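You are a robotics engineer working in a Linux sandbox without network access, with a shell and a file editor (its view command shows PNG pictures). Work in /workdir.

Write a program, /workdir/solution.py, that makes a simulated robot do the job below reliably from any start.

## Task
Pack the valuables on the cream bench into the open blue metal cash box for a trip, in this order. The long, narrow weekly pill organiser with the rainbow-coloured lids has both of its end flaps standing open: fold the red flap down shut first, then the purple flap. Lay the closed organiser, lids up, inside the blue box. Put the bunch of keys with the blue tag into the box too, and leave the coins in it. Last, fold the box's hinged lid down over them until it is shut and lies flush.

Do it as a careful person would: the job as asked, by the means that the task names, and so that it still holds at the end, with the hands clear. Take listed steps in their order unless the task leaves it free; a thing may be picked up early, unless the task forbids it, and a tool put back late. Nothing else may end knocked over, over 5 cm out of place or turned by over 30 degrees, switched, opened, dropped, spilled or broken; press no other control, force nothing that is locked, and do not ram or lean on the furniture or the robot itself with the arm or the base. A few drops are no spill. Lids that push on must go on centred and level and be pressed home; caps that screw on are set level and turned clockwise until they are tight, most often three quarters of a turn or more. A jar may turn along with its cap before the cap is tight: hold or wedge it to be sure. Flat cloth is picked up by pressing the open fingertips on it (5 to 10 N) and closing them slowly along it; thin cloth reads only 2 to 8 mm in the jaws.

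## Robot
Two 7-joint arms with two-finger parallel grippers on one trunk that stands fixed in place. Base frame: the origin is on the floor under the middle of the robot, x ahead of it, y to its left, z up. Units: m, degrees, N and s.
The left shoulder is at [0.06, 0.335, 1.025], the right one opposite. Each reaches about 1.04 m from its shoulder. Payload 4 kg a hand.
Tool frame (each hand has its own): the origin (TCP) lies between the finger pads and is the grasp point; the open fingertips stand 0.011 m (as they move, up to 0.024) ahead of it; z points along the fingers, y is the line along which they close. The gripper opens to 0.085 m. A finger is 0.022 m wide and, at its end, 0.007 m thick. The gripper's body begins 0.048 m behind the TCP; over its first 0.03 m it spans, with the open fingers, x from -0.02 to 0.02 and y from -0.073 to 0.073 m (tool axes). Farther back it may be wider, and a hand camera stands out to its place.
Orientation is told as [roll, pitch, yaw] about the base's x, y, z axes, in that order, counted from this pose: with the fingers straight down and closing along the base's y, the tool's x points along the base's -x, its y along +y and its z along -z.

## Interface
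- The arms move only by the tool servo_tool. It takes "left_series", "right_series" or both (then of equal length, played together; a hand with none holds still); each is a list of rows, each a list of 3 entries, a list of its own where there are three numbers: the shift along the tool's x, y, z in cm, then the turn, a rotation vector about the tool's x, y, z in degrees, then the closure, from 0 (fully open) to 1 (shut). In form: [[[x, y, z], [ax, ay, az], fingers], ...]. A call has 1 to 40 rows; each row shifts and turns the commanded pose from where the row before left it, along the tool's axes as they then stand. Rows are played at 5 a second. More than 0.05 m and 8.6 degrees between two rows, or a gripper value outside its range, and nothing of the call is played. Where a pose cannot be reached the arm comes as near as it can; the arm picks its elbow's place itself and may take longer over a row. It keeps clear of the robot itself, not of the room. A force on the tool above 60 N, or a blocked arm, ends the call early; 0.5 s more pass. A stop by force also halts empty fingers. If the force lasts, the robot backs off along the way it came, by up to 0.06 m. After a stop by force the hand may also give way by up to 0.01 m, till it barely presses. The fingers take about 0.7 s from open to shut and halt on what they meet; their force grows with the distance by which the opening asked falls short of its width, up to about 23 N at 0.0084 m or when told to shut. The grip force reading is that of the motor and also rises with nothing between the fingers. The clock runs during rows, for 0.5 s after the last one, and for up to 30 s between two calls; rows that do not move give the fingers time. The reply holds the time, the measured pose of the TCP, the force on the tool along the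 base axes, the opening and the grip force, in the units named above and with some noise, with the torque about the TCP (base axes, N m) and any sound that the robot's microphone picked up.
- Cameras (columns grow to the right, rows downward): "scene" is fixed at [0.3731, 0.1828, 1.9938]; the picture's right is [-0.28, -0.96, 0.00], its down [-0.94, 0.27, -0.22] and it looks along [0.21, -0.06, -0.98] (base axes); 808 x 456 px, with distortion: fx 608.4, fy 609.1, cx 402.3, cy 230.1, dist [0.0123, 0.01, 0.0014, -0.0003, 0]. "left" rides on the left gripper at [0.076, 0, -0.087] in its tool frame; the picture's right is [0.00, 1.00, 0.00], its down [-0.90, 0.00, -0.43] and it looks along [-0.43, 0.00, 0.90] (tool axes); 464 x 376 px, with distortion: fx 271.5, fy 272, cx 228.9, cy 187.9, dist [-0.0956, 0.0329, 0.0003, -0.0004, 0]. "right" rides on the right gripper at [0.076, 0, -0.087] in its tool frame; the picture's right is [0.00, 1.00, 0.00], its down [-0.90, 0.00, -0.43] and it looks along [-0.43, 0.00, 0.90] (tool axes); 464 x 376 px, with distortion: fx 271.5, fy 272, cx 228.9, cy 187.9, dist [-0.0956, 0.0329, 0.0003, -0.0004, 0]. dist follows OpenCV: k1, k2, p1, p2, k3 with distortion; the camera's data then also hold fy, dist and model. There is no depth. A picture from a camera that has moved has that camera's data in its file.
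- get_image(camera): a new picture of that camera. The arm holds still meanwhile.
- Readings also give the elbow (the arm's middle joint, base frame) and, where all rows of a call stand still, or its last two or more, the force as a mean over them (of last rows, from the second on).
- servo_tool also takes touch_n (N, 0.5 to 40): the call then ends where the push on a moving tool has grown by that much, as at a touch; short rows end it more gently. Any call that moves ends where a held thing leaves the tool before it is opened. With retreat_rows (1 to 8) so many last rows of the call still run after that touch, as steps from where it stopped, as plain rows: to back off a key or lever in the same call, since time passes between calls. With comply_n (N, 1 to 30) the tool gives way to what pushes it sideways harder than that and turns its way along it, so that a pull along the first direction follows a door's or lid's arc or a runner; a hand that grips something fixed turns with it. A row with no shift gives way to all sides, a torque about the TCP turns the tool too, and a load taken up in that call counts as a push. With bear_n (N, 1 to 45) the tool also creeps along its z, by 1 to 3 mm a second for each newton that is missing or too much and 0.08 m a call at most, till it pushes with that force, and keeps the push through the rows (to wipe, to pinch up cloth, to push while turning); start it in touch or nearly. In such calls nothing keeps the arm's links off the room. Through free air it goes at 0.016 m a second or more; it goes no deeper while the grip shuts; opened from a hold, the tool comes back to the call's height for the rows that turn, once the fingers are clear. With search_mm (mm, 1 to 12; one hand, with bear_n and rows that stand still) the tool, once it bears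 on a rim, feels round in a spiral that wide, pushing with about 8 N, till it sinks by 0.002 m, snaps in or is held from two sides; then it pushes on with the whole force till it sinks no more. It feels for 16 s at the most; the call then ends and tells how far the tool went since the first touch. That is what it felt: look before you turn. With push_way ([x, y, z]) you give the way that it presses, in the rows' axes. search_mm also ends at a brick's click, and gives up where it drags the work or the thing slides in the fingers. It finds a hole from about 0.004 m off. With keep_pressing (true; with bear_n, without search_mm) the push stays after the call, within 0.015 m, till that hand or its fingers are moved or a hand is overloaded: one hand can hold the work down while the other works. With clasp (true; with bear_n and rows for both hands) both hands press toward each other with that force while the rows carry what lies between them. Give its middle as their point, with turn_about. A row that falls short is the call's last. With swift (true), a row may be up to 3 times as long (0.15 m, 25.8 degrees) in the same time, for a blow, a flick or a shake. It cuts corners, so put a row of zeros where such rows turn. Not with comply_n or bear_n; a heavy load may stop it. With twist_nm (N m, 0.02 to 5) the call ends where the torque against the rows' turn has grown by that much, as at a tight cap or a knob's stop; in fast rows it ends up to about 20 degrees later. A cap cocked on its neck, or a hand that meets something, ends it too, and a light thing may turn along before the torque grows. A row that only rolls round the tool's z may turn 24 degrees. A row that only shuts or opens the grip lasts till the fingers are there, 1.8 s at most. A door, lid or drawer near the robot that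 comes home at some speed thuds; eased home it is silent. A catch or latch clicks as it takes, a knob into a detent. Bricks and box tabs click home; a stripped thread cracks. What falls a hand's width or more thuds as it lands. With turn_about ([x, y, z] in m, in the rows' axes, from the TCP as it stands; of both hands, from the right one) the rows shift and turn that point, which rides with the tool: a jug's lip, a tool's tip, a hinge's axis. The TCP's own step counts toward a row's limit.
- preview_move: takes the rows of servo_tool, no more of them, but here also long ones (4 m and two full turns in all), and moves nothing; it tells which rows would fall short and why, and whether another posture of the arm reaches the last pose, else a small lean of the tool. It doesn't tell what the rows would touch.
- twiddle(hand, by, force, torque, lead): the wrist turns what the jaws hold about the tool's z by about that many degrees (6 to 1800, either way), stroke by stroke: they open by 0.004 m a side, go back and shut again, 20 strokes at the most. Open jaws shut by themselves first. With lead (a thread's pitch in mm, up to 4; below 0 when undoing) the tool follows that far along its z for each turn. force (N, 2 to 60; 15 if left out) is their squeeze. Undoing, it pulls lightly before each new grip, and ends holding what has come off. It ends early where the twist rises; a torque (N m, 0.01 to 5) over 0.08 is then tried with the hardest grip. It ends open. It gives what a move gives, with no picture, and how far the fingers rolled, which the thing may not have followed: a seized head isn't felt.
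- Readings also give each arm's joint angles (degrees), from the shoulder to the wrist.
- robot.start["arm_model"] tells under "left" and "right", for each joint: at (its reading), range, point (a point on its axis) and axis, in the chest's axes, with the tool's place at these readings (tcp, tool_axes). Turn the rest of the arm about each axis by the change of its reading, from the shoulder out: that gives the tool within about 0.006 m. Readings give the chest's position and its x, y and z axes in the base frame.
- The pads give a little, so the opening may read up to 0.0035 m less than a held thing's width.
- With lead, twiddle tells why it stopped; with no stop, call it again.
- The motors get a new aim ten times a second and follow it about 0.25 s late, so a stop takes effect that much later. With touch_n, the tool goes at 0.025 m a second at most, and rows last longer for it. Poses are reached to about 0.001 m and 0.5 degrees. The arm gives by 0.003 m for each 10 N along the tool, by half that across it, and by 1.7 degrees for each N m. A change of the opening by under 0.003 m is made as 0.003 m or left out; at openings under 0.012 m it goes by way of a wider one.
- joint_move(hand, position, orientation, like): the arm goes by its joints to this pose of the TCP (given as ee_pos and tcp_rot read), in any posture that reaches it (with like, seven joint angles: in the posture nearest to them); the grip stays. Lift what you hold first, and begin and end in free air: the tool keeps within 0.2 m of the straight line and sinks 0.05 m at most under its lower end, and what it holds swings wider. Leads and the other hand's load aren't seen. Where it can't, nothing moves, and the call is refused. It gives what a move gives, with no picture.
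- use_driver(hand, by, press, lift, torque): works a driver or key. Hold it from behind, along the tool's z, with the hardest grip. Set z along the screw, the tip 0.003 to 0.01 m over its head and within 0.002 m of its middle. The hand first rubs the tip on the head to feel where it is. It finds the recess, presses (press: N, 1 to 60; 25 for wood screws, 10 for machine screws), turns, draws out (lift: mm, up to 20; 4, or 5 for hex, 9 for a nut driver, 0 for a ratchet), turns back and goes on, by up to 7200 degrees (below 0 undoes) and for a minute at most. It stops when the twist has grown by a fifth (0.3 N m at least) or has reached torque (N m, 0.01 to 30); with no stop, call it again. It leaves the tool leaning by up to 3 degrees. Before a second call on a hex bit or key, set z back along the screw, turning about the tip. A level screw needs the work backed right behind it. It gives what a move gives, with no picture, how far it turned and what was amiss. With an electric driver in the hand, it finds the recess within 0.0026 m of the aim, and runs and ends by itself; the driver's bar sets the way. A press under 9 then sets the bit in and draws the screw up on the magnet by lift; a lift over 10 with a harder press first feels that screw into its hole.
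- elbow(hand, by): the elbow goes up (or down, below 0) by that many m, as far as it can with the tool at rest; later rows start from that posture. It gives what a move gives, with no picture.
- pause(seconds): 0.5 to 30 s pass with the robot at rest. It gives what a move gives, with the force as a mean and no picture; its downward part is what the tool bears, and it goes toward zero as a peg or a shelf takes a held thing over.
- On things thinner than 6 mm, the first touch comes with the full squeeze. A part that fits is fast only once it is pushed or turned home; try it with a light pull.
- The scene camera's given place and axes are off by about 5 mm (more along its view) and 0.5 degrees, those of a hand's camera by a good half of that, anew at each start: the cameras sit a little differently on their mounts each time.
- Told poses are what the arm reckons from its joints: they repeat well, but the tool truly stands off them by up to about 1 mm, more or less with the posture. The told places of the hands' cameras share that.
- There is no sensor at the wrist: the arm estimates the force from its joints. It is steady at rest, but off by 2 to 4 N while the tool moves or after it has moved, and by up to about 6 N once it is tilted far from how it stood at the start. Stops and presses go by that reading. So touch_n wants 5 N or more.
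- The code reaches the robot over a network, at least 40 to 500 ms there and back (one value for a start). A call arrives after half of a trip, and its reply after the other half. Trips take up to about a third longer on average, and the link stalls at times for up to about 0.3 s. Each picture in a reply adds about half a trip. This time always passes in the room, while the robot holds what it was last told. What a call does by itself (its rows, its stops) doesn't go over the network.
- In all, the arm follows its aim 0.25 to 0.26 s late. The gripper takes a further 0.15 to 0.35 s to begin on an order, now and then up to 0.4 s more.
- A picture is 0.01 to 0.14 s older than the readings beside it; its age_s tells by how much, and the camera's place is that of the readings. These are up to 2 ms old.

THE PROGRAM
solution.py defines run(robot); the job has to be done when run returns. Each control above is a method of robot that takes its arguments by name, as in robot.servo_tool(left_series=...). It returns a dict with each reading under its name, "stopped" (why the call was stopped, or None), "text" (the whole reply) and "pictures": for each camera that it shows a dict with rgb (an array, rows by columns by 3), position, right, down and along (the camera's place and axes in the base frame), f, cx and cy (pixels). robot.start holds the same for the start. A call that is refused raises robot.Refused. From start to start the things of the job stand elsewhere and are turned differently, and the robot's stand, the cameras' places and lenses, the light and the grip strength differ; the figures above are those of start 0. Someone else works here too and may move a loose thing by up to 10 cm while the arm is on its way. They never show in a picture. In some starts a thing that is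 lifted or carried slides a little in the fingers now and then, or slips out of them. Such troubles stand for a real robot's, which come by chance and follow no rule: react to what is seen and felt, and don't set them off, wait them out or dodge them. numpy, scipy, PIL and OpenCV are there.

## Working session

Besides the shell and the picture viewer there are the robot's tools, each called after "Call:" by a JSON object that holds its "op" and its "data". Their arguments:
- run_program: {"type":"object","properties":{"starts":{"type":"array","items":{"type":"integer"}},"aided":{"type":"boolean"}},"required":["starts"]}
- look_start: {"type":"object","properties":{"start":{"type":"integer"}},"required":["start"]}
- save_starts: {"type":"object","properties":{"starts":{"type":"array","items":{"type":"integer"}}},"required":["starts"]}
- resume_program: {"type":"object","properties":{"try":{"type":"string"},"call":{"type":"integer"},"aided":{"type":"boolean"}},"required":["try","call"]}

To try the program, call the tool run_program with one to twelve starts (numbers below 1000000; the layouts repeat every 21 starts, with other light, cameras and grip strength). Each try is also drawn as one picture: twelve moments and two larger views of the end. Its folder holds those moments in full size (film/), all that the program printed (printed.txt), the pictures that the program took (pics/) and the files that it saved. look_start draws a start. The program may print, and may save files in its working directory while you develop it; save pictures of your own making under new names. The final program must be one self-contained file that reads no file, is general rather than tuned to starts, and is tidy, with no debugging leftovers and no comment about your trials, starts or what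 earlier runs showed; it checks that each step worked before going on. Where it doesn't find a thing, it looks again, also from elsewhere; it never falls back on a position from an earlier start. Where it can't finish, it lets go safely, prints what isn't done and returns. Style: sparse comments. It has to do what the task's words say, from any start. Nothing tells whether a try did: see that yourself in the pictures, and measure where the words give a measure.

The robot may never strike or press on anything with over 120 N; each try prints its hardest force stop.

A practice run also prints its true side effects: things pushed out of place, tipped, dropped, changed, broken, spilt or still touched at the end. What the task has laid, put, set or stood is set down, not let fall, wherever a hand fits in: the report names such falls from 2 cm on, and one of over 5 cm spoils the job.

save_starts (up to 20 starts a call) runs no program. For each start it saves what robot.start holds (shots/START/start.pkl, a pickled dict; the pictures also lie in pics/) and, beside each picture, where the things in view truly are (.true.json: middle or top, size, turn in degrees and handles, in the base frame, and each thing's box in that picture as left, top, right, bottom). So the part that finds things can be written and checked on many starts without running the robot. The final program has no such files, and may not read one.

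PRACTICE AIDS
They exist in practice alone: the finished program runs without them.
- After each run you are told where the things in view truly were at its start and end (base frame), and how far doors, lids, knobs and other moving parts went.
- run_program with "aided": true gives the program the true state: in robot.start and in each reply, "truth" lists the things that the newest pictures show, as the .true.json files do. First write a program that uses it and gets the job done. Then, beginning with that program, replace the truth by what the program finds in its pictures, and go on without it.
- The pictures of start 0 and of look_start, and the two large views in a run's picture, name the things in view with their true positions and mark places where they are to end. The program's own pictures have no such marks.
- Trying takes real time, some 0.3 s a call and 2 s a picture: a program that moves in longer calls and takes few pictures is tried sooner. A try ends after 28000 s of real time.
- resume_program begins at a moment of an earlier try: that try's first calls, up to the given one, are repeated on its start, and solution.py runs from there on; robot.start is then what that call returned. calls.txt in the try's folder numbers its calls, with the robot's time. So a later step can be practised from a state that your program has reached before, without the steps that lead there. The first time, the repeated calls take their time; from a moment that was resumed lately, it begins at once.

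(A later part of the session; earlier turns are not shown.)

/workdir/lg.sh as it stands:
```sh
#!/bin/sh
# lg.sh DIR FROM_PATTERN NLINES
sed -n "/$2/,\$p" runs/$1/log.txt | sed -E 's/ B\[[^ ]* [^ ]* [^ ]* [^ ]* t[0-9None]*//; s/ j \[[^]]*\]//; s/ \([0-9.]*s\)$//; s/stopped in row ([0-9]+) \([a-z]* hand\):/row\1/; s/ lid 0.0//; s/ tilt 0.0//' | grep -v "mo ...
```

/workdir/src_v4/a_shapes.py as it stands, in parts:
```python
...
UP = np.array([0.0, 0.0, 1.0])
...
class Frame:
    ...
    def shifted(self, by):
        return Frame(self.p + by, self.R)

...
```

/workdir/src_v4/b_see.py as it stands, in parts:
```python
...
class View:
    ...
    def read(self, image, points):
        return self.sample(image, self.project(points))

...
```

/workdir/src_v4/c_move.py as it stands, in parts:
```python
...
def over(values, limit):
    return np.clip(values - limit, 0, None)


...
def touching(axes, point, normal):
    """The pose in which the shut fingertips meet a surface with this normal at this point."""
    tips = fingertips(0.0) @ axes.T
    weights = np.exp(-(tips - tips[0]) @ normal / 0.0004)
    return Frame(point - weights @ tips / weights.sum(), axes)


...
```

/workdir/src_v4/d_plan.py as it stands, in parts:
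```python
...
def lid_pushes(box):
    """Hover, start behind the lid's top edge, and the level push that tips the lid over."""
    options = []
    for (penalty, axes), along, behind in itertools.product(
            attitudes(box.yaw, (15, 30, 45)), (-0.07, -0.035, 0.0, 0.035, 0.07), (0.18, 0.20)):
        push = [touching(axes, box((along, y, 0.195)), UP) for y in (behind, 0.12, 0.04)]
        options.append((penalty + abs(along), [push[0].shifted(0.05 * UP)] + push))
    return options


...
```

```bash
cd /workdir && cat src/a_shapes.py src/b_see.py src/c_move.py src/d_plan.py x_push.py > solution.py; cat >> solution.py <<'EOF'
LEVEL=[(0.18,0.195),(0.12,0.195)]
LEVEL2=[(0.20,0.195),(0.135,0.195)]
RISING=[(0.18,0.185),(0.12,0.208)]
RISING2=[(0.20,0.185),(0.135,0.204)]
VARIANTS=[('rising same',122,(-21,21),-0.07,RISING),
 ('rising 30 toward',122,(-30,0),-0.07,RISING2),
 ('rising 30 toward yaw',182,(-30,0),-0.07,RISING2),
 ('rising 30 toward b',122,(-26,-15),-0.07,RISING2),
 ('level 30 toward',122,(-30,0),-0.07,LEVEL2),
 ('level same',122,(-21,21),-0.07,LEVEL)]
EOF
grep -A1 "== shut_lid" runs/02[5-8]*/log.txt | grep choose | cut -c1-130 | head -5; for d in runs/02[0-8]*; do grep -A4 "== shut_lid" $d/log.txt | grep -m1 choose | sed -E "s|.*choose:|$d|" | cut -c1-100; done 2>/dev/null | head -60
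```

```text
runs/025_start6/log.txt-    choose: left [0.653, 0.078, 1.033] yaw 146 lean [-30.0, 0.0] d0.692 bend 59-71 wind 176/205 (0.8s)
runs/026_start101/log.txt-    choose: right [0.597, -0.03, 1.029] yaw 168 lean [-0.0, -0.0] d0.693 bend 83-96 wind 111/128 (1.3s)
runs/026_start102/log.txt-    choose: right [0.596, -0.038, 1.029] yaw -122 lean [-0.0, -0.0] d0.689 bend 79-95 wind 191/199 (1.2s
runs/026_start105/log.txt-    choose: right [0.692, -0.184, 1.03] yaw 179 lean [-45.0, 0.0] d0.652 bend 39-47 wind 139/102 (1.2s)
runs/026_start106/log.txt-    choose: right [0.567, -0.15, 1.029] yaw -81 lean [-0.0, -0.0] d0.625 bend 76-86 wind 234/244 (1.0s)
runs/020_start10 right [0.699, -0.086, 1.03] yaw -179 lean [-45.0, 0.0] d0.690 bend 47-56 wind 139/1
runs/020_start11 right [0.669, -0.067, 1.031] yaw -166 lean [-45.0, 0.0] d0.689 bend 50-63 wind 139/
runs/020_start12 right [0.689, -0.186, 1.033] yaw -35 lean [-30.0, 0.0] d0.708 bend 53-73 wind 304/2
runs/020_start13 right [0.658, -0.146, 1.031] yaw -68 lean [-30.0, 0.0] d0.704 bend 54-72 wind 267/2
runs/020_start14 right [0.659, -0.19, 1.032] yaw -54 lean [-30.0, 0.0] d0.704 bend 52-72 wind 281/25
runs/020_start9 right [0.656, -0.058, 1.03] yaw 2 lean [-45.0, 0.0] d0.685 bend 52-61 wind 307/275 (
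runs/021_start15 left [0.576, 0.034, 1.029] yaw 105 lean [-0.0, -0.0] d0.682 bend 90-99 wind 131/147
runs/021_start16 left [0.599, 0.063, 1.029] yaw 120 lean [-0.0, -0.0] d0.681 bend 87-95 wind 144/158
runs/021_start17 right [0.597, -0.031, 1.029] yaw 167 lean [-0.0, -0.0] d0.692 bend 83-96 wind 110/1
runs/021_start18 right [0.595, -0.036, 1.029] yaw -121 lean [-0.0, -0.0] d0.689 bend 79-95 wind 191/
runs/021_start19 right [0.653, -0.133, 1.032] yaw -52 lean [-30.0, 0.0] d0.686 bend 55-69 wind 282/2
runs/021_start20 left [0.561, -0.028, 1.029] yaw 96 lean [-0.0, -0.0] d0.694 bend 84-96 wind 133/141
runs/024_start29 right [0.588, -0.051, 1.029] yaw -46 lean [-0.0, -0.0] d0.677 bend 79-93 wind 262/2
runs/025_start10 right [0.699, -0.087, 1.03] yaw -179 lean [-45.0, 0.0] d0.689 bend 47-56 wind 139/1
runs/025_start6 left [0.653, 0.078, 1.033] yaw 146 lean [-30.0, 0.0] d0.692 bend 59-71 wind 176/205 
runs/026_start101 right [0.597, -0.03, 1.029] yaw 168 lean [-0.0, -0.0] d0.693 bend 83-96 wind 111/1
runs/026_start102 right [0.596, -0.038, 1.029] yaw -122 lean [-0.0, -0.0] d0.689 bend 79-95 wind 191
runs/026_start104 left [0.561, -0.028, 1.029] yaw 125 lean [-0.0, -0.0] d0.693 bend 84-96 wind 162/1
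runs/026_start105 right [0.692, -0.184, 1.03] yaw 179 lean [-45.0, 0.0] d0.652 bend 39-47 wind 139/1
runs/026_start106 right [0.567, -0.15, 1.029] yaw -81 lean [-0.0, -0.0] d0.625 bend 76-86 wind 234/2
runs/026_start107 left [0.6, 0.058, 1.029] yaw 98 lean [-0.0, -0.0] d0.683 bend 85-94 wind 125/136 (
runs/026_start109 right [0.587, -0.001, 1.029] yaw -107 lean [-0.0, -0.0] d0.699 bend 80-97 wind 197
runs/026_start110 right [0.658, -0.19, 1.032] yaw -61 lean [-30.0, 0.0] d0.700 bend 52-71 wind 275/2
runs/026_start45 right [0.752, -0.122, 1.03] yaw -179 lean [-45.0, 0.0] d0.723 bend 44-61 wind 154/1
runs/026_start66 right [0.749, -0.12, 1.03] yaw -179 lean [-45.0, 0.0] d0.721 bend 44-60 wind 153/11
runs/026_start87 right [0.751, -0.12, 1.03] yaw -179 lean [-45.0, 0.0] d0.722 bend 44-60 wind 153/11
runs/027_start102 right [0.597, -0.036, 1.029] yaw -122 lean [-0.0, -0.0] d0.690 bend 79-96 wind 191
runs/027_start103 right [0.621, -0.192, 1.03] yaw -52 lean [-21.0, -21.0] d0.683 bend 45-71 wind 302
runs/027_start109 right [0.587, -0.002, 1.029] yaw -107 lean [-0.0, -0.0] d0.698 bend 80-97 wind 198
runs/027_start16 left [0.601, 0.063, 1.029] yaw 120 lean [-0.0, -0.0] d0.682 bend 87-96 wind 144/158
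runs/027_start17 right [0.597, -0.032, 1.029] yaw 167 lean [-0.0, -0.0] d0.692 bend 83-96 wind 111/1
runs/027_start3 right [0.753, -0.121, 1.03] yaw -179 lean [-45.0, 0.0] d0.724 bend 44-61 wind 154/11
runs/028_start111 left [0.641, 0.114, 1.031] yaw -154 lean [-21.0, 21.0] d0.681 bend 46-69 wind 220/
runs/028_start112 right [0.607, -0.037, 1.029] yaw 173 lean [-0.0, -0.0] d0.698 bend 82-97 wind 118/
runs/028_start113 right [0.586, -0.051, 1.029] yaw -46 lean [-0.0, -0.0] d0.675 bend 79-93 wind 262/
runs/028_start114 left [0.63, 0.011, 1.032] yaw 122 lean [-21.0, 21.0] d0.679 bend 47-66 wind 145/16
runs/028_start115 right [0.697, -0.051, 1.03] yaw -178 lean [-45.0, 0.0] d0.702 bend 50-59 wind 139/
runs/028_start116 left [0.609, 0.022, 1.031] yaw 74 lean [-15.0, 0.0] d0.704 bend 77-89 wind 103/124
runs/028_start117 right [0.684, -0.112, 1.03] yaw -5 lean [-45.0, 0.0] d0.662 bend 44-51 wind 310/27
runs/028_start118 right [0.66, -0.135, 1.032] yaw -128 lean [-30.0, 0.0] d0.708 bend 55-73 wind 207/
runs/028_start119 right [0.657, -0.188, 1.032] yaw 126 lean [-30.0, 0.0] d0.703 bend 52-72 wind 101/
runs/028_start120 left [0.577, 0.037, 1.029] yaw 105 lean [-0.0, -0.0] d0.682 bend 90-99 wind 130/14
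runs/028_start121 left [0.6, 0.067, 1.029] yaw 120 lean [-0.0, -0.0] d0.680 bend 87-95 wind 144/157 
runs/028_start122 right [0.597, -0.031, 1.029] yaw 168 lean [-0.0, -0.0] d0.693 bend 83-96 wind 111/
```

Call:
{"op": "resume_program", "data": {"try": "028_start114", "call": 100, "aided": true}}

```text
start 114: the program ran to its end; ended at 307 s after 43 calls; force stops 0; side effects: none; picture: runs/031_start114/film.png
truly, at the start (base frame, m): monday lid of the pill box middle [0.644, 0.33, 0.858], turned to 110.0 degrees (shut 0.0, open 110.0); sunday lid of the pill box middle [0.688, 0.503, 0.858], turned to 110.0 degrees (shut 0.0, open 110.0); weekly pill box middle [0.692, 0.41, 0.821], turned 76.0 degrees; cash box top [0.631, -0.075, 0.814], turned -58.0 degrees; bunch of keys middle [0.6, -0.484, 0.813], turned -13.0 degrees; cash box lid middle [0.742, -0.006, 0.944], turned to 105.0 degrees (shut 0.0, open 105.0); coin middle [0.602, -0.057, 0.815], turned -148.0 degrees; cash box middle [0.631, -0.075, 0.836], turned -58.0 degrees; coin middle [0.618, -0.083, 0.815], turned -148.0 degrees; coin middle [0.628, -0.042, 0.815], turned -148.0 degrees; coin middle [0.634, -0.108, 0.815], turned -148.0 degrees; coin middle [0.644, -0.067, 0.815], turned -148.0 degrees; coin middle [0.66, -0.093, 0.815], turned -148.0 degrees; pestle middle [0.82, -0.04, 0.89], turned -90.0 degrees
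truly, at the end (base frame, m): monday lid of the pill box middle [0.664, -0.158, 0.84], turned to -0.0 degrees (shut 0.0, open 110.0); sunday lid of the pill box middle [0.569, -0.007, 0.84], turned to -0.0 degrees (shut 0.0, open 110.0); weekly pill box middle [0.613, -0.085, 0.827], turned 122.0 degrees; cash box top [0.631, -0.075, 0.814], turned -58.0 degrees; bunch of keys middle [0.646, -0.018, 0.818], turned -62.0 degrees; cash box lid middle [0.741, -0.006, 0.944], turned to 105.0 degrees (shut 0.0, open 105.0); glass middle [0.825, 0.035, 0.863], turned -90.0 degrees; pestle middle [0.82, -0.04, 0.89], turned -90.0 degrees; orange half middle [0.825, 0.125, 0.827], turned -90.0 degrees; orange half middle [0.83, 0.205, 0.827], turned -90.0 degrees; saturday lid of the pill box middle [0.585, -0.032, 0.84], turned to -0.0 degrees (shut 0.0, open 110.0); friday lid of the pill box middle [0.601, -0.057, 0.84], turned to -0.0 degrees (shut 0.0, open 110.0); coin middle [0.625, -0.044, 0.815], turned -148.0 degrees; coin middle [0.644, -0.067, 0.815], turned -148.0 degrees; thursday lid of the pill box middle [0.617, -0.082, 0.84], turned to -0.0 degrees (shut 0.0, open 110.0); cash box middle [0.631, -0.075, 0.836], turned -58.0 degrees
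truly, parts that move: monday lid of the pill box turns from 0 (shut) to 110 (open) degrees: 110 at the start, -0 to 110 on the way, -0 at the end; sunday lid of the pill box turns from 0 (shut) to 110 (open) degrees: 110 at the start, -0 to 110 on the way, -0 at the end; cash box lid turns from 0 (shut) to 105 (open) degrees: 105 at the start, 89.2 to 105 on the way, 105 at the end; saturday lid of the pill box turns from 0 (shut) to 110 (open) degrees: -0 at the start, -0 to -0 on the way, -0 at the end; friday lid of the pill box turns from 0 (shut) to 110 (open) degrees: -0 at the start, -0 to -0 on the way, -0 at the end; thursday lid of the pill box turns from 0 (shut) to 110 (open) degrees: -0 at the start, -0 to -0 on the way, -0 at the end; wednesday lid of the pill box turns from 0 (shut) to 110 (open) degrees: -0 at the start, -0 to -0 on the way, -0 at the end
rising same moved [0. 0.] 0.0 lid 90.0 0.837 dF [ 2.9 -0.9 -0.3] after [0. 0.] 0.0 105.0
rising 30 toward moved [0. 0.] 0.0 lid 93.4 0.837 dF [ 1.  -1.2 -0.7] after [0. 0.] 0.0 105.0
rising 30 toward yaw moved [0. 0.] 0.0 lid 94.3 0.837 dF [4.5 2.  0.9] after [0. 0.] 0.0 105.0
rising 30 toward b moved [0. 0.] 0.0 lid 92.8 0.837 dF [1.  3.2 0.1] after [0. 0.] 0.0 105.0
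level 30 toward moved [0. 0.] 0.0 lid 91.7 0.837 dF [2.6 1.8 0.5] after [0. 0.] 0.0 105.0
level same moved [0. 0.] 0.0 lid 89.4 0.837 dF [ 0.9  0.6 -0.1] after [0. 0.] 0.0 105.0
```

```bash
cd /workdir && python3 - <<'EOF'
import cv2, numpy as np, glob
fs=sorted(glob.glob('runs/029_start114/pics/*_scene.png'))
ims=[cv2.resize(cv2.imread(f)[70:260,330:540],None,fx=2.2,fy=2.2,interpolation=cv2.INTER_CUBIC) for f in fs]
cv2.imwrite('v_push.png',np.vstack([np.hstack(ims[:4]),np.hstack(ims[4:8])]))
EOF
```

```text
(no output)
```

View /workdir/v_push.png

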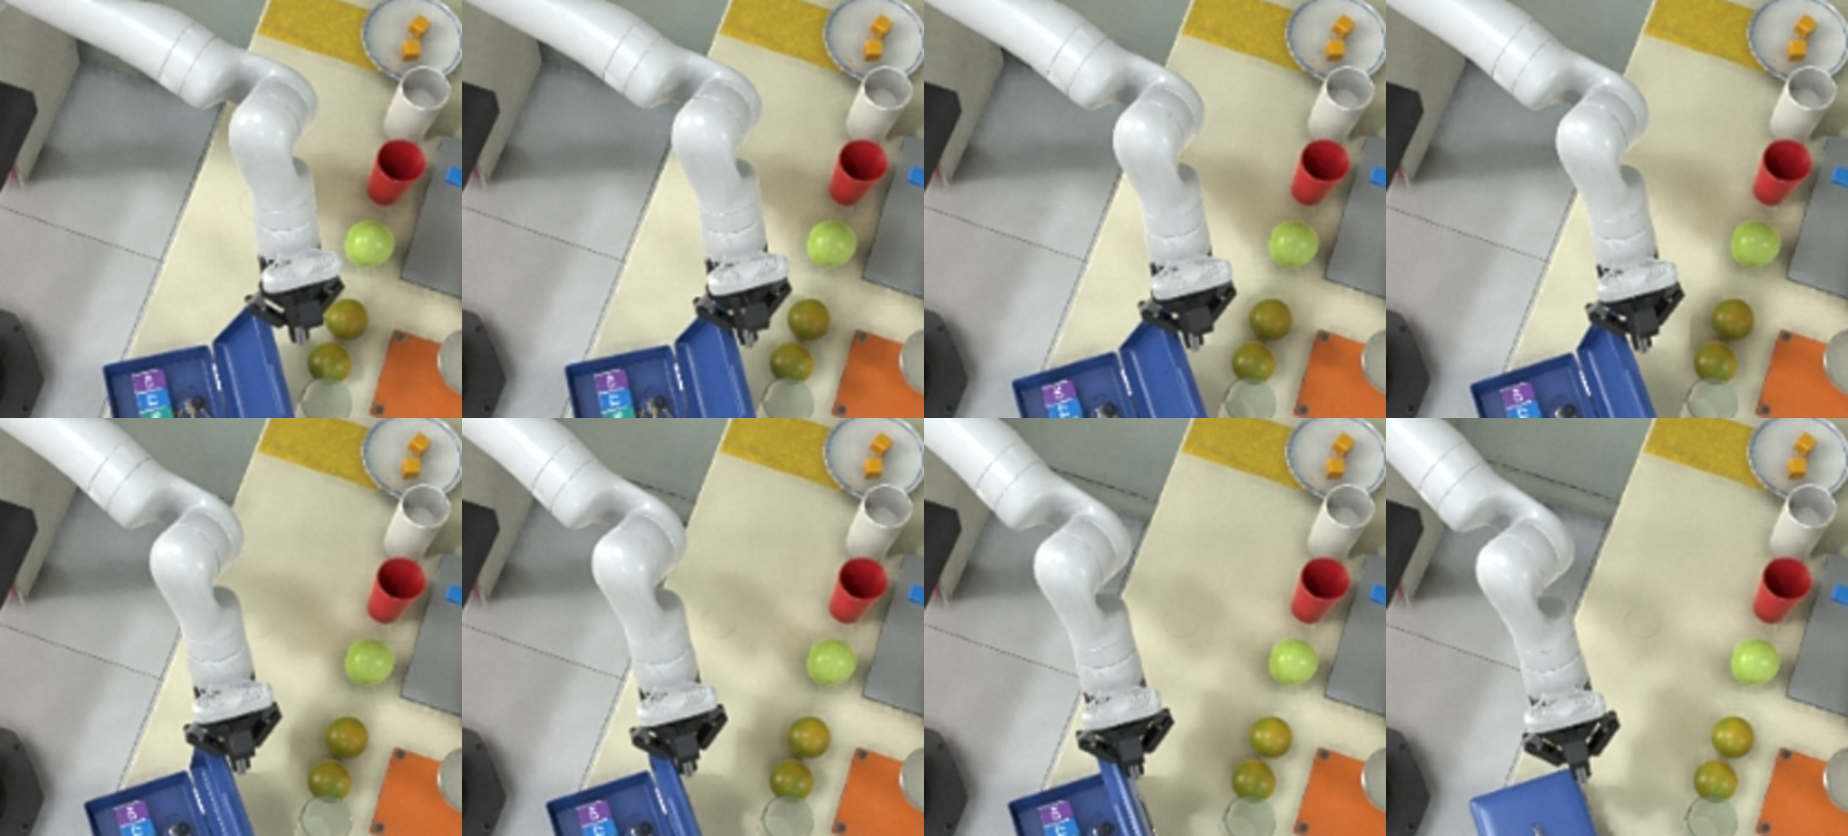

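```bash
cd /workdir && cat src/a_shapes.py src/b_see.py src/c_move.py src/d_plan.py x_push.py > solution.py; cat >> solution.py <<'EOF'
def L(z): return [(0.18,z),(0.14,z)]
def U(z): return [(0.18,z-0.008),(0.14,z+0.008)]
VARIANTS=[(f'rising {z}',122,(-21,21),-0.07,U(z)) for z in (0.2,0.197,0.193,0.19,0.185,0.178)]+[(f'level {z}',122,(-21,21),-0.07,L(z)) for z in (0.2,0.197,0.193,0.19,0.185,0.178)]
EOF
```

```text
(no output)
```

Call:
{"op": "resume_program", "data": {"try": "028_start114", "call": 100, "aided": true}}

```text
start 114: the program ran to its end; ended at 347 s after 85 calls; force stops 0; side effects: none; picture: runs/032_start114/film.png
truly, at the start (base frame, m): monday lid of the pill box middle [0.644, 0.33, 0.858], turned to 110.0 degrees (shut 0.0, open 110.0); sunday lid of the pill box middle [0.688, 0.503, 0.858], turned to 110.0 degrees (shut 0.0, open 110.0); weekly pill box middle [0.692, 0.41, 0.821], turned 76.0 degrees; cash box top [0.631, -0.075, 0.814], turned -58.0 degrees; bunch of keys middle [0.6, -0.484, 0.813], turned -13.0 degrees; cash box lid middle [0.742, -0.006, 0.944], turned to 105.0 degrees (shut 0.0, open 105.0); coin middle [0.602, -0.057, 0.815], turned -148.0 degrees; cash box middle [0.631, -0.075, 0.836], turned -58.0 degrees; coin middle [0.618, -0.083, 0.815], turned -148.0 degrees; coin middle [0.628, -0.042, 0.815], turned -148.0 degrees; coin middle [0.634, -0.108, 0.815], turned -148.0 degrees; coin middle [0.644, -0.067, 0.815], turned -148.0 degrees; coin middle [0.66, -0.093, 0.815], turned -148.0 degrees; pestle middle [0.82, -0.04, 0.89], turned -90.0 degrees
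truly, at the end (base frame, m): monday lid of the pill box middle [0.661, -0.169, 0.84], turned to -0.0 degrees (shut 0.0, open 110.0); sunday lid of the pill box middle [0.557, -0.025, 0.84], turned to -0.0 degrees (shut 0.0, open 110.0); weekly pill box middle [0.606, -0.099, 0.827], turned 126.0 degrees; cash box top [0.623, -0.089, 0.814], turned -55.0 degrees; bunch of keys middle [0.634, -0.031, 0.818], turned -59.0 degrees; cash box lid middle [0.729, -0.014, 0.944], turned to 105.0 degrees (shut 0.0, open 105.0); glass middle [0.825, 0.035, 0.863], turned -90.0 degrees; pestle middle [0.82, -0.04, 0.89], turned -90.0 degrees; orange half middle [0.825, 0.125, 0.827], turned -90.0 degrees; orange half middle [0.83, 0.205, 0.827], turned -90.0 degrees; saturday lid of the pill box middle [0.574, -0.049, 0.84], turned to -0.0 degrees (shut 0.0, open 110.0); coin middle [0.615, -0.059, 0.815], turned -145.0 degrees; friday lid of the pill box middle [0.592, -0.073, 0.84], turned to -0.0 degrees (shut 0.0, open 110.0); coin middle [0.635, -0.08, 0.815], turned -145.0 degrees; cash box middle [0.623, -0.089, 0.836], turned -55.0 degrees; thursday lid of the pill box middle [0.609, -0.097, 0.84], turned to -0.0 degrees (shut 0.0, open 110.0)
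truly, parts that move: monday lid of the pill box turns from 0 (shut) to 110 (open) degrees: 110 at the start, -0 to 110 on the way, -0 at the end; sunday lid of the pill box turns from 0 (shut) to 110 (open) degrees: 110 at the start, -0 to 110 on the way, -0 at the end; cash box lid turns from 0 (shut) to 105 (open) degrees: 105 at the start, 95.9 to 105 on the way, 105 at the end; saturday lid of the pill box turns from 0 (shut) to 110 (open) degrees: -0 at the start, -0 to -0 on the way, -0 at the end; friday lid of the pill box turns from 0 (shut) to 110 (open) degrees: -0 at the start, -0 to -0 on the way, -0 at the end; thursday lid of the pill box turns from 0 (shut) to 110 (open) degrees: -0 at the start, -0 to -0 on the way, -0 at the end; wednesday lid of the pill box turns from 0 (shut) to 110 (open) degrees: -0 at the start, -0 to -0 on the way, -0 at the end
rising 0.2 moved [0. 0.] 0.0 lid 99.7 0.837 dF [1.6 0.8 1.4] after [0. 0.] 0.0 105.0
rising 0.197 moved [0. 0.] 0.0 lid 97.7 0.837 dF [1.6 2.7 1.2] after [0. 0.] 0.0 105.0
rising 0.193 moved [0. 0.] 0.0 lid 97.3 0.837 dF [-0.3  1.2 -0.8] after [0. 0.] 0.0 105.0
rising 0.19 moved [0. 0.] 0.0 lid 97.0 0.837 dF [ 1.   0.9 -0.5] after [0. 0.] 0.0 105.0
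rising 0.185 moved [0. 0.] 0.0 lid 97.0 0.837 dF [ 3.3  2.6 -1.1] after [0. 0.] 0.0 105.0
rising 0.178 moved [0. 0.] 0.0 lid 96.7 0.837 dF [ 0.5  0.4 -4. ] after [ 0. -1.] 0.0 105.0
level 0.2 moved [  7. -13.] 3.000000000000007 lid 105.0 0.837 dF [4.6 1.  6.1] after [  7. -13.] 3.000000000000007 105.0
level 0.197 moved [0. 0.] 0.0 lid 97.0 0.837 dF [3.8 1.2 0.9] after [0. 0.] 0.0 105.0
level 0.193 moved [0. 0.] 0.0 lid 96.7 0.837 dF [2.5 1.9 1.4] after [0. 0.] 0.0 105.0
level 0.19 moved [0. 0.] 0.0 lid 96.7 0.837 dF [2.2 1.  0.8] after [0. 0.] 0.0 105.0
level 0.185 moved [0. 0.] 0.0 lid 96.1 0.837 dF [ 2.9  3.  -0.2] after [0. 0.] 0.0 105.0
level 0.178 moved [0. 0.] 0.0 lid 95.9 0.837 dF [4.7 3.5 9.1] after [0. 0.] 0.0 105.0
```

```bash
cd /workdir && python3 - <<'EOF'
s=open('src/d_plan.py').read()
s=s.replace('''    """Hover, start behind the lid's top edge, and the level push that tips the lid over."""''','''    """Hover, start behind the lid, and the push that tips it over, rising with its top edge so as not to jam."""''')
s=s.replace('''        push = [touching(axes, box((along, y, 0.195)), UP) for y in (behind, 0.12, 0.04)]
        options.append((penalty + abs(along), [push[0].shifted(0.05 * UP)] + push))''','''        push = [touching(axes, box((along, y, z)), UP) for y, z in ((behind, 0.183), (0.12, 0.202), (0.04, 0.196))]
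        options.append((penalty + abs(along), [push[0].shifted(0.06 * UP)] + push))''')
open('src/d_plan.py','w').write(s)
EOF
./lg.sh 028_start113 "== fold_flap" 50 200; grep -n "force\|FORCE" runs/028_start111/log.txt | cut -c1-300
```

```text
== fold_flap 0
    choose: left [0.71, 0.318, 0.869] yaw -28 lean [-21.0, 21.0] d0.637 bend 36-54 wind 324/325
  [12] t38 l n21 tn- [0.762, 0.35, 0.947] F [0.6, -2.6, 1.0] w 0.0  
  [13] get_image left  O[0.73, 0.227, 0.821] -88.0 t0 K[0.709, -0.308, 0.813] 16.0 t0 mon110.0 sun110.0 cas105.0
    fit_organiser: q0.99 [0.73, 0.227, 0.81] yaw -88.5 ERR [-0.5, -0.3] -0.5
  [14] t42 l n13 tn9 [0.783, 0.328, 0.894] F [0.1, -3.3, -0.4] w 0.0  
  [15] t46 l n19 tn9 [0.71, 0.318, 0.869] F [2.1, -1.1, 1.7] w 0.0  
  [16] t48 l n4 tn- [0.711, 0.317, 0.865] F [0.5, -0.4, 1.2] w 0.0  
  [17] t49 l n4 tn- [0.71, 0.318, 0.864] F [0.7, -1.3, 5.3] w 0.0  
  [18] t51 l n4 tn- [0.711, 0.318, 0.863] F [-1.0, -1.2, 9.3] w 0.0  
  [19] t52 l n4 tn- [0.711, 0.317, 0.862] F [-0.9, -0.7, 15.0] w 0.0  
  [20] t53 l n4 tn- [0.712, 0.318, 0.861] F [-0.8, 0.6, 16.7] w 0.0  click
  [21] t54 l n1 tn- [0.71, 0.316, 0.868] F [0.7, -0.6, -0.2] w 0.0  
    press: height -0.0017 clicked True
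  [22] t55 l n3 tn- [0.688, 0.338, 0.921] F [1.7, -3.4, -1.2] w 0.0  
== fold_flap 6
    choose: left [0.716, 0.133, 0.869] yaw 32 lean [-21.0, -21.0] d0.717 bend 72-90 wind 68/88
  [24] t65 l n40 tn- [0.74, 0.138, 0.98] F [0.8, -1.3, 0.6] w 0.0  
  [25] t68 l n10 tn- [0.752, 0.092, 0.98] F [0.3, -1.9, -0.3] w 0.0  
  [26] get_image left  O[0.728, 0.227, 0.821] -87.0 t0 K[0.709, -0.308, 0.813] 16.0 t0 sun110.0 cas105.0
    fit_organiser: q1.00 [0.729, 0.227, 0.81] yaw -87.0 ERR [0.5, 0.3] -0.0
  [27] t73 l n21 tn9 [0.789, 0.128, 0.902] F [-0.5, -1.0, 0.5] w 0.0 row21 TOUCH 
While shutting the purple flap: the fingers met something on their way round the flap.
== let_go
  [28] t78 l n21 tn- [0.33, 0.453, 1.093] F [0.3, -1.7, 0.3] w 0.0  
  [29] get_image scene  O[0.728, 0.227, 0.821] -87.0 t0 K[0.709, -0.308, 0.813] 16.0 t0 sun110.0 cas105.0
    find_box: q0.99 lid 105.0 [0.625, -0.041, 0.81] yaw 103.9 ERR [-2.2, 1.0] -0.1
    fit_organiser: q0.98 [0.729, 0.231, 0.81] yaw -86.9 ERR [1.5, 4.4] 0.1
    fit_organiser: q0.99 [0.729, 0.231, 0.81] yaw -86.9 ERR [1.5, 4.4] 0.1
    fit_organiser: q0.99 [0.729, 0.231, 0.81] yaw -86.9 ERR [1.5, 4.4] 0.1
    choose: right [0.605, -0.078, 1.144] yaw -150 lean [-11.0, -11.0] d0.674 bend 88-88 wind 175/175
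  [31] t87 r n17 tn- [0.603, -0.077, 1.145] F [-0.7, -1.6, -0.4] w 0.0852  
  [32] get_image right  O[0.728, 0.227, 0.821] -87.0 t0 K[0.709, -0.308, 0.813] 16.0 t0 sun110.0 cas105.0
  [33] t93 r n17 tn- [0.33, -0.451, 1.101] F [-1.7, -0.2, 0.1] w 0.0852  
    choose: left [0.691, 0.265, 1.014] yaw 150 lean [-11.0, 11.0] d0.643 bend 73-73 wind 164/164
  [35] t98 l n15 tn- [0.691, 0.266, 1.012] F [-0.9, -2.6, 0.7] w 0.0852  
  [36] get_image left  O[0.728, 0.227, 0.821] -87.0 t0 K[0.709, -0.308, 0.813] 16.0 t0 sun110.0 cas105.0
    fit_organiser: q1.00 [0.729, 0.227, 0.81] yaw -87.2 ERR [0.6, 0.1] -0.2
    fit_organiser: q1.00 [0.729, 0.227, 0.81] yaw -87.2 ERR [0.6, 0.1] -0.2
    fit_organiser: q1.00 [0.729, 0.227, 0.81] yaw -87.2 ERR [0.6, 0.1] -0.2
    flap_stands: False
    flap_stands: True
    survey: box q0.97 lid 105.6 [0.625, -0.041, 0.81] yaw 104.0 ERR [-2.0, 0.9] 0.0 scene_error [ -0.7 -15.6   0. ]
== fold_flap 6
    choose: left [0.722, 0.143, 0.869] yaw 63 lean [-15.0, 0.0] d0.704 bend 58-81 wind 88/101
  [38] t108 l n23 tn- [0.763, 0.146, 0.991] F [1.5, -1.1, 0.6] w 0.0  
  [39] get_image left  O[0.728, 0.227, 0.821] -87.0 t0 K[0.709, -0.308, 0.813] 16.0 t0 sun110.0 cas105.0
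    fit_organiser: q1.00 [0.729, 0.227, 0.81] yaw -87.3 ERR [1.4, -0.4] -0.3
  [40] t114 l n21 tn9 [0.79, 0.145, 0.894] F [0.4, -1.5, 0.0] w 0.0  
  [41] t118 l n18 tn9 [0.724, 0.142, 0.867] F [1.2, -0.6, 0.2] w 0.0  
54:  [34] t72 l n4 tn- [0.683, 0.532, 0.859] F [1.2, -0.4, 1.2] w 0.0 j [-18, 56, 0, 51, 0, 72, -32] stopped in row 4 (left hand): the force on the tool passed its limit at 60 N (the readings are from after the stop) click
103:  [67] t157 r n1 tn- [0.667, 0.042, 0.836] F [-2.5, 0.1, 1.3] w 0.0853 j [44, 53, 30, 73, -48, 42, 29] stopped in row 1 (right hand): the force on the tool passed its limit at 60 N (the readings are from after the stop) 
```

```bash
cd /workdir && sed -n 44,58p runs/028_start111/log.txt | cut -c1-220; echo ...; sed -n 92,110p runs/028_start111/log.txt | cut -c1-220; ls runs/028_start113/pics | head -20
```

```text
  [25] get_image left  O[0.661, 0.449, 0.821] 80.0 t0 K[0.693, -0.483, 0.813] -150.0 t0 B[0.634, 0.027, 0.836] -63.0 t0 sun110.0 cas105.0
    fit_organiser: q1.00 lid 0.0 [0.661, 0.449, 0.81] yaw 79.9 tilt 0.0 ERR [0.0, -0.2] -0.1 (0.2s)
  [26] t58 l n13 tn9 [0.613, 0.543, 0.893] F [2.8, 1.1, 0.6] w 0.0 j [-22, 46, -1, 66, 1, 68, -29]  
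  [27] t62 l n18 tn9 [0.68, 0.53, 0.866] F [0.2, 0.9, 0.7] w 0.0 j [-18, 56, 0, 50, 0, 74, -32]  
  [28] t64 l n4 tn- [0.68, 0.53, 0.862] F [2.0, 1.4, 1.4] w 0.0 j [-18, 56, 0, 50, 0, 74, -32]  
  [29] t65 l n4 tn- [0.68, 0.53, 0.861] F [0.5, 0.8, 4.8] w 0.0 j [-18, 56, 0, 50, 0, 74, -32]  
  [30] t66 l n4 tn- [0.68, 0.53, 0.86] F [-0.6, -0.3, 9.6] w 0.0 j [-18, 56, 0, 50, 0, 73, -32]  
  [31] t68 l n4 tn- [0.681, 0.531, 0.86] F [-1.6, -0.6, 13.2] w 0.0 j [-18, 56, 0, 51, 0, 73, -32]  
  [32] t69 l n4 tn- [0.681, 0.531, 0.86] F [-2.9, -0.6, 18.0] w 0.0 j [-18, 56, 0, 51, 0, 72, -32]  
  [33] t71 l n4 tn- [0.682, 0.531, 0.86] F [-2.6, -0.9, 22.1] w 0.0 j [-18, 56, 0, 51, 0, 72, -32]  
  [34] t72 l n4 tn- [0.683, 0.532, 0.859] F [1.2, -0.4, 1.2] w 0.0 j [-18, 56, 0, 51, 0, 72, -32] stopped in row 4 (left hand): the force on the tool passed its limit at 60 N (the readings are from after the stop) click
  [35] t73 l n1 tn- [0.679, 0.531, 0.866] F [2.3, 0.5, -1.9] w 0.0 j [-18, 55, 0, 52, 0, 72, -32]  
    press: height -0.0005 clicked True (0.1s)
  [36] t74 l n3 tn- [0.678, 0.53, 0.927] F [1.3, 1.3, -0.8] w 0.0 j [-18, 52, 0, 46, 0, 81, -32]  
== pack_organiser
...
  [59] get_image right  O[0.621, 0.019, 0.827] -64.0 t0 K[0.693, -0.483, 0.813] -150.0 t0 B[0.634, 0.027, 0.836] -63.0 t0 cas105.0
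    mount_error: [ 0.  -0.5 -0.9] (1.7s)
    find_keys: q0.86 lid 0.0 [0.693, -0.482, 0.81] yaw -148.0 tilt 0.0 ERR [0.0, 0.5] 2.0 (3.7s)
  [60] t138 r n16 tn8 [0.692, -0.481, 0.82] F [-1.0, -0.8, 2.1] w 0.0853 j [-7, 59, 18, 54, -16, 70, 144]  
  [61] t140 r n1 tn- [0.694, -0.481, 0.826] F [-2.2, -2.6, 5.5] w 0.0699 j [-7, 59, 18, 53, -16, 70, 144]  
  [62] t141 r n3 tn- [0.693, -0.481, 0.846] F [-1.6, -1.1, -1.1] w 0.0699 j [-7, 57, 17, 52, -16, 73, 144]  
    choose: right [0.667, 0.04, 0.841] yaw -154 lean [-17.0, -17.0] d0.615 bend 38-46 wind 160/157 (2.2s)
  [64] t151 r n25 tn- [0.666, 0.043, 0.91] F [-2.2, 1.0, 1.3] w 0.0699 j [45, 49, 35, 69, -45, 52, 25]  
  [65] get_image scene  O[0.621, 0.019, 0.827] -64.0 t0 K[0.671, 0.047, 0.899] 117.0 t25 B[0.634, 0.027, 0.836] -63.0 t0 cas105.0
    box_has_moved: False (0.1s)
  [66] t156 r n21 tn5 [0.668, 0.043, 0.839] F [-1.2, -0.2, 3.3] w 0.0699 j [44, 53, 30, 72, -48, 43, 29] stopped in row 21 (right hand): TOUCH 
  [67] t157 r n1 tn- [0.667, 0.042, 0.836] F [-2.5, 0.1, 1.3] w 0.0853 j [44, 53, 30, 73, -48, 42, 29] stopped in row 1 (right hand): the force on the tool passed its limit at 60 N (the readings are from after the stop) 
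  [68] t158 r n5 tn- [0.668, 0.041, 0.909] F [-1.7, 0.5, 1.7] w 0.0853 j [44, 48, 33, 69, -42, 51, 24]  
    choose: right [0.633, 0.011, 0.966] yaw -150 lean [-11.0, -11.0] d0.638 bend 65-65 wind 166/166 (0.1s)
  [70] t160 r n4 tn- [0.632, 0.01, 0.968] F [0.4, -1.0, -1.0] w 0.0853 j [46, 45, 38, 62, -35, 68, 20]  
  [71] get_image right  O[0.621, 0.019, 0.827] -64.0 t0 K[0.67, 0.048, 0.817] 117.0 t0 B[0.634, 0.027, 0.836] -63.0 t0 cas105.0
    find_keys_in_box: q0.74 lid 0.0 [0.661, 0.047, 0.816] yaw 100.0 tilt 0.0 ERR [-8.9, -0.7] -17.0 (2.4s)
== shut_lid
  [72] t168 r n20 tn- [0.332, -0.451, 1.101] F [-1.2, -0.9, 1.0] w 0.0853 j [38, -6, 56, 100, 5, 84, 48]  
000_left.json
000_left.png
000_right.json
000_right.png
000_scene.json
000_scene.png
004_scene.json
004_scene.png
008_right.json
008_right.png
013_left.json
013_left.png
018_left.json
018_left.png
034_left.json
034_left.png
038_scene.json
038_scene.png
042_right.json
042_right.png
```

```bash
cd /workdir && python3 - <<'EOF'
import cv2, numpy as np
a=cv2.imread('runs/028_start113/pics/034_left.png'); b=cv2.imread('runs/028_start113/pics/038_scene.png')
a=cv2.resize(a,None,fx=2,fy=2,interpolation=cv2.INTER_CUBIC)
b=cv2.resize(b[0:376,200:600],None,fx=2,fy=2,interpolation=cv2.INTER_CUBIC)
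cv2.imwrite('v_113.png',np.hstack([a,b]))
EOF
```

```text
(no output)
```

View /workdir/v_113.png

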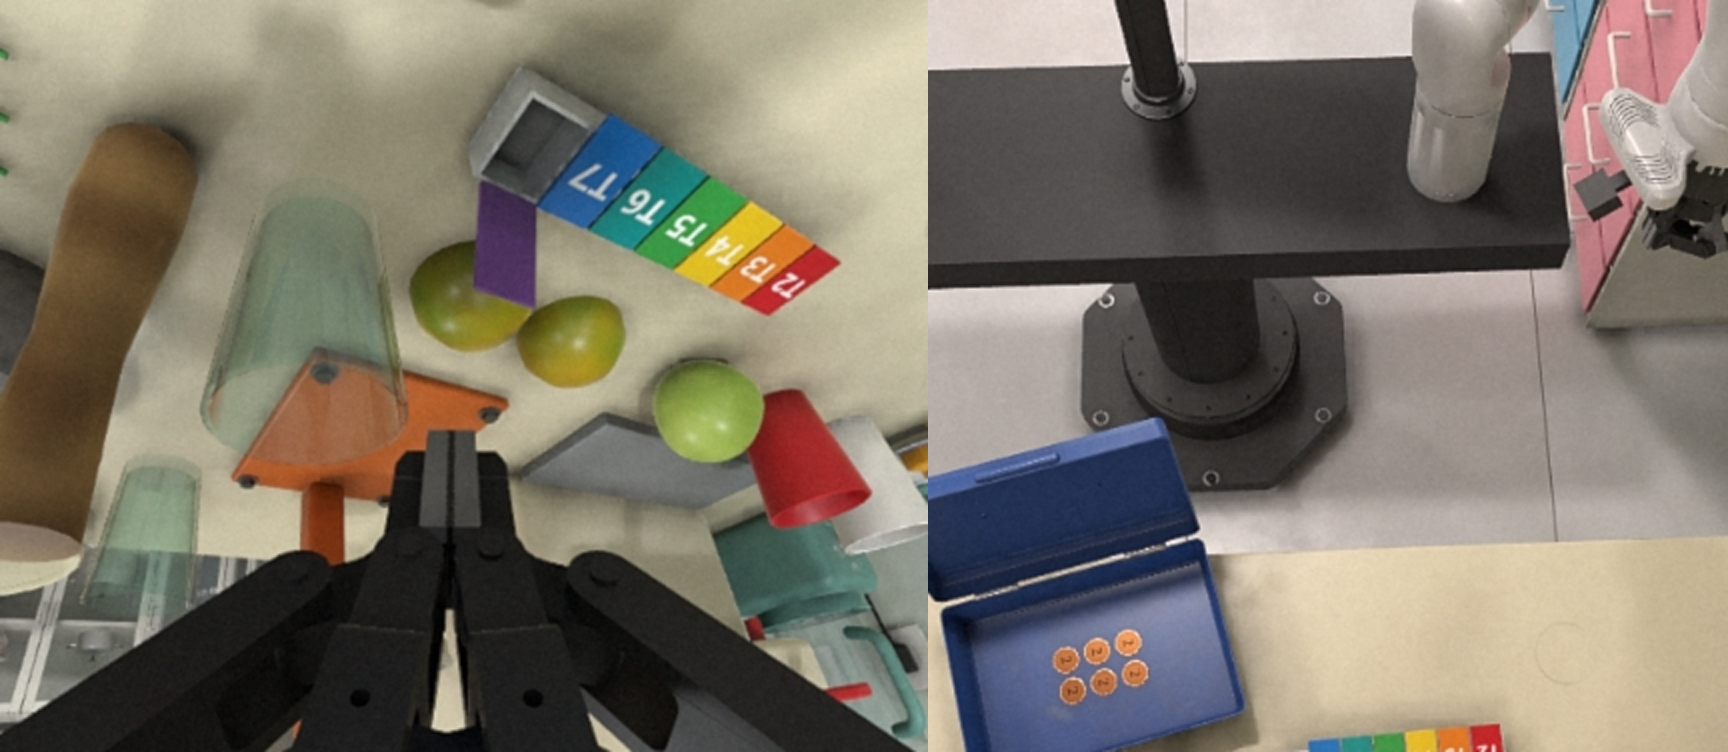

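```bash
cd /workdir && grep -H "passed its limit" runs/*/log.txt runs/*/printed.txt | sed -E 's/ j \[[^]]*\]//; s/\(the readings.*stop\)//' | cut -c1-220; cat src/z_dev.py | head -70
```

```text
runs/021_start18/log.txt:  [47] t104 l n1 tn- [0.712, 0.31, 0.859] F [0.2, -0.6, 3.7] w 0.0 stopped in row 1 (left hand): the force on the tool passed its limit at 60 N  click
runs/021_start20/log.txt:  [20] t44 l n1 tn- [0.689, 0.153, 0.86] F [0.5, 0.1, 3.3] w 0.0 stopped in row 1 (left hand): the force on the tool passed its limit at 60 N  click
runs/025_start10/log.txt:  [34] t74 l n4 tn- [0.675, 0.305, 0.86] F [-2.8, -0.8, 0.4] w 0.0 stopped in row 4 (left hand): the force on the tool passed its limit at 60 N  click
runs/026_start107/log.txt:  [20] t59 l n4 tn- [0.752, 0.468, 0.861] F [0.7, -1.6, 0.7] w 0.0 stopped in row 4 (left hand): the force on the tool passed its limit at 60 N  click
runs/028_start111/log.txt:  [34] t72 l n4 tn- [0.683, 0.532, 0.859] F [1.2, -0.4, 1.2] w 0.0 stopped in row 4 (left hand): the force on the tool passed its limit at 60 N  click
runs/028_start111/log.txt:  [67] t157 r n1 tn- [0.667, 0.042, 0.836] F [-2.5, 0.1, 1.3] w 0.0853 stopped in row 1 (right hand): the force on the tool passed its limit at 60 N  


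# ---------------- development logging ----------------
import time as _time
_T = {}
_run = run
_print = print
_log = []


def print(*a):
    line = " ".join(str(x) for x in a)
    _log.append(line)
    if line[:1] not in " =":
        _print(line[:200])


class _Proxy:
    def __init__(self, robot):
        self._r = robot
        self.start, self.Refused = robot.start, robot.Refused
        self.n = 0
        self._truth(robot.start)

    def _truth(self, rep):
        for t in rep.get("truth", []) or []:
            if isinstance(t, dict):
                _T[t["name"]] = {**_T.get(t["name"], {}), **t, "call": self.n}

    def __getattr__(self, name):
        f = getattr(self._r, name)

        def call(**kw):
            rep = f(**kw)
            self.n += 1
            self._truth(rep)
            if name == "servo_tool":
                side = "left" if "left_series" in kw else "right"
                j = rep[side + "_joint angles"]
                print(f"  [{self.n}] t{rep['time']:.0f} {side[0]} n{len(kw[side + '_series'])} tn{kw.get('touch_n', '-')}",
                      np.round(rep[side + "_ee_pos"], 3).tolist(), "F", rep[side + "_contact_force"], "w", rep[side + "_gripper_width"],
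                      "j", np.round(j).astype(int).tolist(), (rep["stopped"] or "").replace("the force on the tool changed by as much as was asked", "TOUCH").split("; the comm")[0][:150], rep.get("heard", "") or "")
            elif name == "preview_move":
                if "fall short" in rep["text"]:
                    print(f"  [{self.n}] PREVIEW", rep["text"])
            elif name == "joint_move":
                print(f"  [{self.n}] joint_move", rep[kw["hand"] + "_joint angles"], rep["stopped"])
            else:
                print(f"  [{self.n}] {name} {kw.get('camera')}", _state())
            return rep
        return call


def _state():
    out = ""
    for n, k in (("weekly pill box", "O"), ("bunch of keys", "K"), ("cash box", "B")):
        if n in _T:
            t = _T[n]
            out += f" {k}{t.get('centre', t.get('top'))} {t['yaw']} t{t.get('tilt')}"
    out += " " + " ".join(f"{n[:3]}{t['now']}" for n, t in _T.items() if "lid" in n and "now" in t and abs(t["now"]) > 0.05)
    return out


def _err(frame, name, off=(0, 0)):
    if frame is None:
        return "None"
    s = f"{np.round(frame.p, 3).tolist()} yaw {frame.yaw:.1f} tilt {frame.tilt:.1f}"
    if name in _T:
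        t = _T[name]
        d = frame.p[:2] - np.array(t.get("centre", t.get("top"))[:2]) - spin(t["yaw"])[:2, :2] @ off
```

```bash
cd /workdir && cat > solution.py <<'EOF'
def run(robot):
    robot.get_image(camera="right")
    robot.get_image(camera="scene")
EOF
```

```text
(no output)
```

Call:
{"op": "resume_program", "data": {"try": "028_start111", "call": 67, "aided": true}}

```text
start 111: the program ran to its end; ended at 157 s after 2 calls; force stops 2, the hardest at 60 N; side effects: cash box is still touched; picture: runs/033_start111/film.png
truly, at the start (base frame, m): monday lid of the pill box middle [0.618, 0.366, 0.858], turned to 110.0 degrees (shut 0.0, open 110.0); sunday lid of the pill box middle [0.65, 0.541, 0.858], turned to 110.0 degrees (shut 0.0, open 110.0); weekly pill box middle [0.66, 0.449, 0.821], turned 80.0 degrees; cash box top [0.634, 0.027, 0.814], turned -63.0 degrees; bunch of keys middle [0.693, -0.483, 0.813], turned -150.0 degrees; cash box lid middle [0.75, 0.085, 0.944], turned to 105.0 degrees (shut 0.0, open 105.0); coin middle [0.607, 0.047, 0.815], turned -153.0 degrees; cash box middle [0.634, 0.027, 0.836], turned -63.0 degrees; coin middle [0.621, 0.02, 0.815], turned -153.0 degrees; coin middle [0.634, -0.007, 0.815], turned -153.0 degrees; coin middle [0.634, 0.06, 0.815], turned -153.0 degrees; coin middle [0.647, 0.034, 0.815], turned -153.0 degrees; coin middle [0.661, 0.007, 0.815], turned -153.0 degrees
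truly, at the end (base frame, m): monday lid of the pill box middle [0.578, 0.097, 0.84], turned to -0.0 degrees (shut 0.0, open 110.0); sunday lid of the pill box middle [0.657, -0.062, 0.84], turned to -0.0 degrees (shut 0.0, open 110.0); weekly pill box middle [0.621, 0.019, 0.827], turned -64.0 degrees; cash box top [0.634, 0.027, 0.814], turned -63.0 degrees; bunch of keys middle [0.67, 0.048, 0.817], turned 117.0 degrees; cash box lid middle [0.75, 0.085, 0.944], turned to 105.0 degrees (shut 0.0, open 105.0); coin middle [0.647, 0.034, 0.815], turned -153.0 degrees; cash box middle [0.634, 0.027, 0.836], turned -63.0 degrees; coin middle [0.634, 0.06, 0.815], turned -153.0 degrees; coin middle [0.661, 0.006, 0.815], turned -153.0 degrees; thursday lid of the pill box middle [0.617, 0.018, 0.84], turned to -0.0 degrees (shut 0.0, open 110.0); coin middle [0.621, 0.02, 0.815], turned -153.0 degrees; wednesday lid of the pill box middle [0.604, 0.044, 0.84], turned to -0.0 degrees (shut 0.0, open 110.0); coin middle [0.634, -0.007, 0.815], turned -153.0 degrees; friday lid of the pill box middle [0.63, -0.009, 0.84], turned to -0.0 degrees (shut 0.0, open 110.0); coin middle [0.607, 0.047, 0.815], turned -153.0 degrees
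truly, parts that move: monday lid of the pill box turns from 0 (shut) to 110 (open) degrees: 110 at the start, -0 to 110 on the way, -0 at the end; sunday lid of the pill box turns from 0 (shut) to 110 (open) degrees: 110 at the start, -0 to 110 on the way, -0 at the end; cash box lid turns from 0 (shut) to 105 (open) degrees: 105 at the start, 105 to 105 on the way, 105 at the end; tuesday lid of the pill box turns from 0 (shut) to 110 (open) degrees: -0 at the start, -0 to -0 on the way, -0 at the end; wednesday lid of the pill box turns from 0 (shut) to 110 (open) degrees: -0 at the start, -0 to -0 on the way, -0 at the end; thursday lid of the pill box turns from 0 (shut) to 110 (open) degrees: -0 at the start, -0 to -0 on the way, -0 at the end; friday lid of the pill box turns from 0 (shut) to 110 (open) degrees: -0 at the start, -0 to -0 on the way, -0 at the end; saturday lid of the pill box turns from 0 (shut) to 110 (open) degrees: -0 at the start, -0 to -0 on the way, -0 at the end
```

```bash
cd /workdir && ls runs/033_start111/pics | tail -4 && grep -n "def lid_pushes" -A9 src/d_plan.py && python3 - <<'EOF'
import cv2, numpy as np, glob
f=sorted(glob.glob('runs/033_start111/pics/*_right.png'))[-1]
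cv2.imwrite('v_111.png',cv2.resize(cv2.imread(f),None,fx=2,fy=2,interpolation=cv2.INTER_CUBIC))
EOF
```

```text
088_right.json
088_right.png
089_scene.json
089_scene.png
135:def lid_pushes(box):
136-    """Hover, start behind the lid, and the push that tips it over, rising with its top edge so as not to jam."""
137-    options = []
138-    for (penalty, axes), along, behind in itertools.product(
139-            attitudes(box.yaw, (15, 30, 45)), (-0.07, -0.035, 0.0, 0.035, 0.07), (0.18, 0.20)):
140-        push = [touching(axes, box((along, y, z)), UP) for y, z in ((behind, 0.183), (0.12, 0.202), (0.04, 0.196))]
141-        options.append((penalty + abs(along), [push[0].shifted(0.06 * UP)] + push))
142-    return options
143-
144-
```

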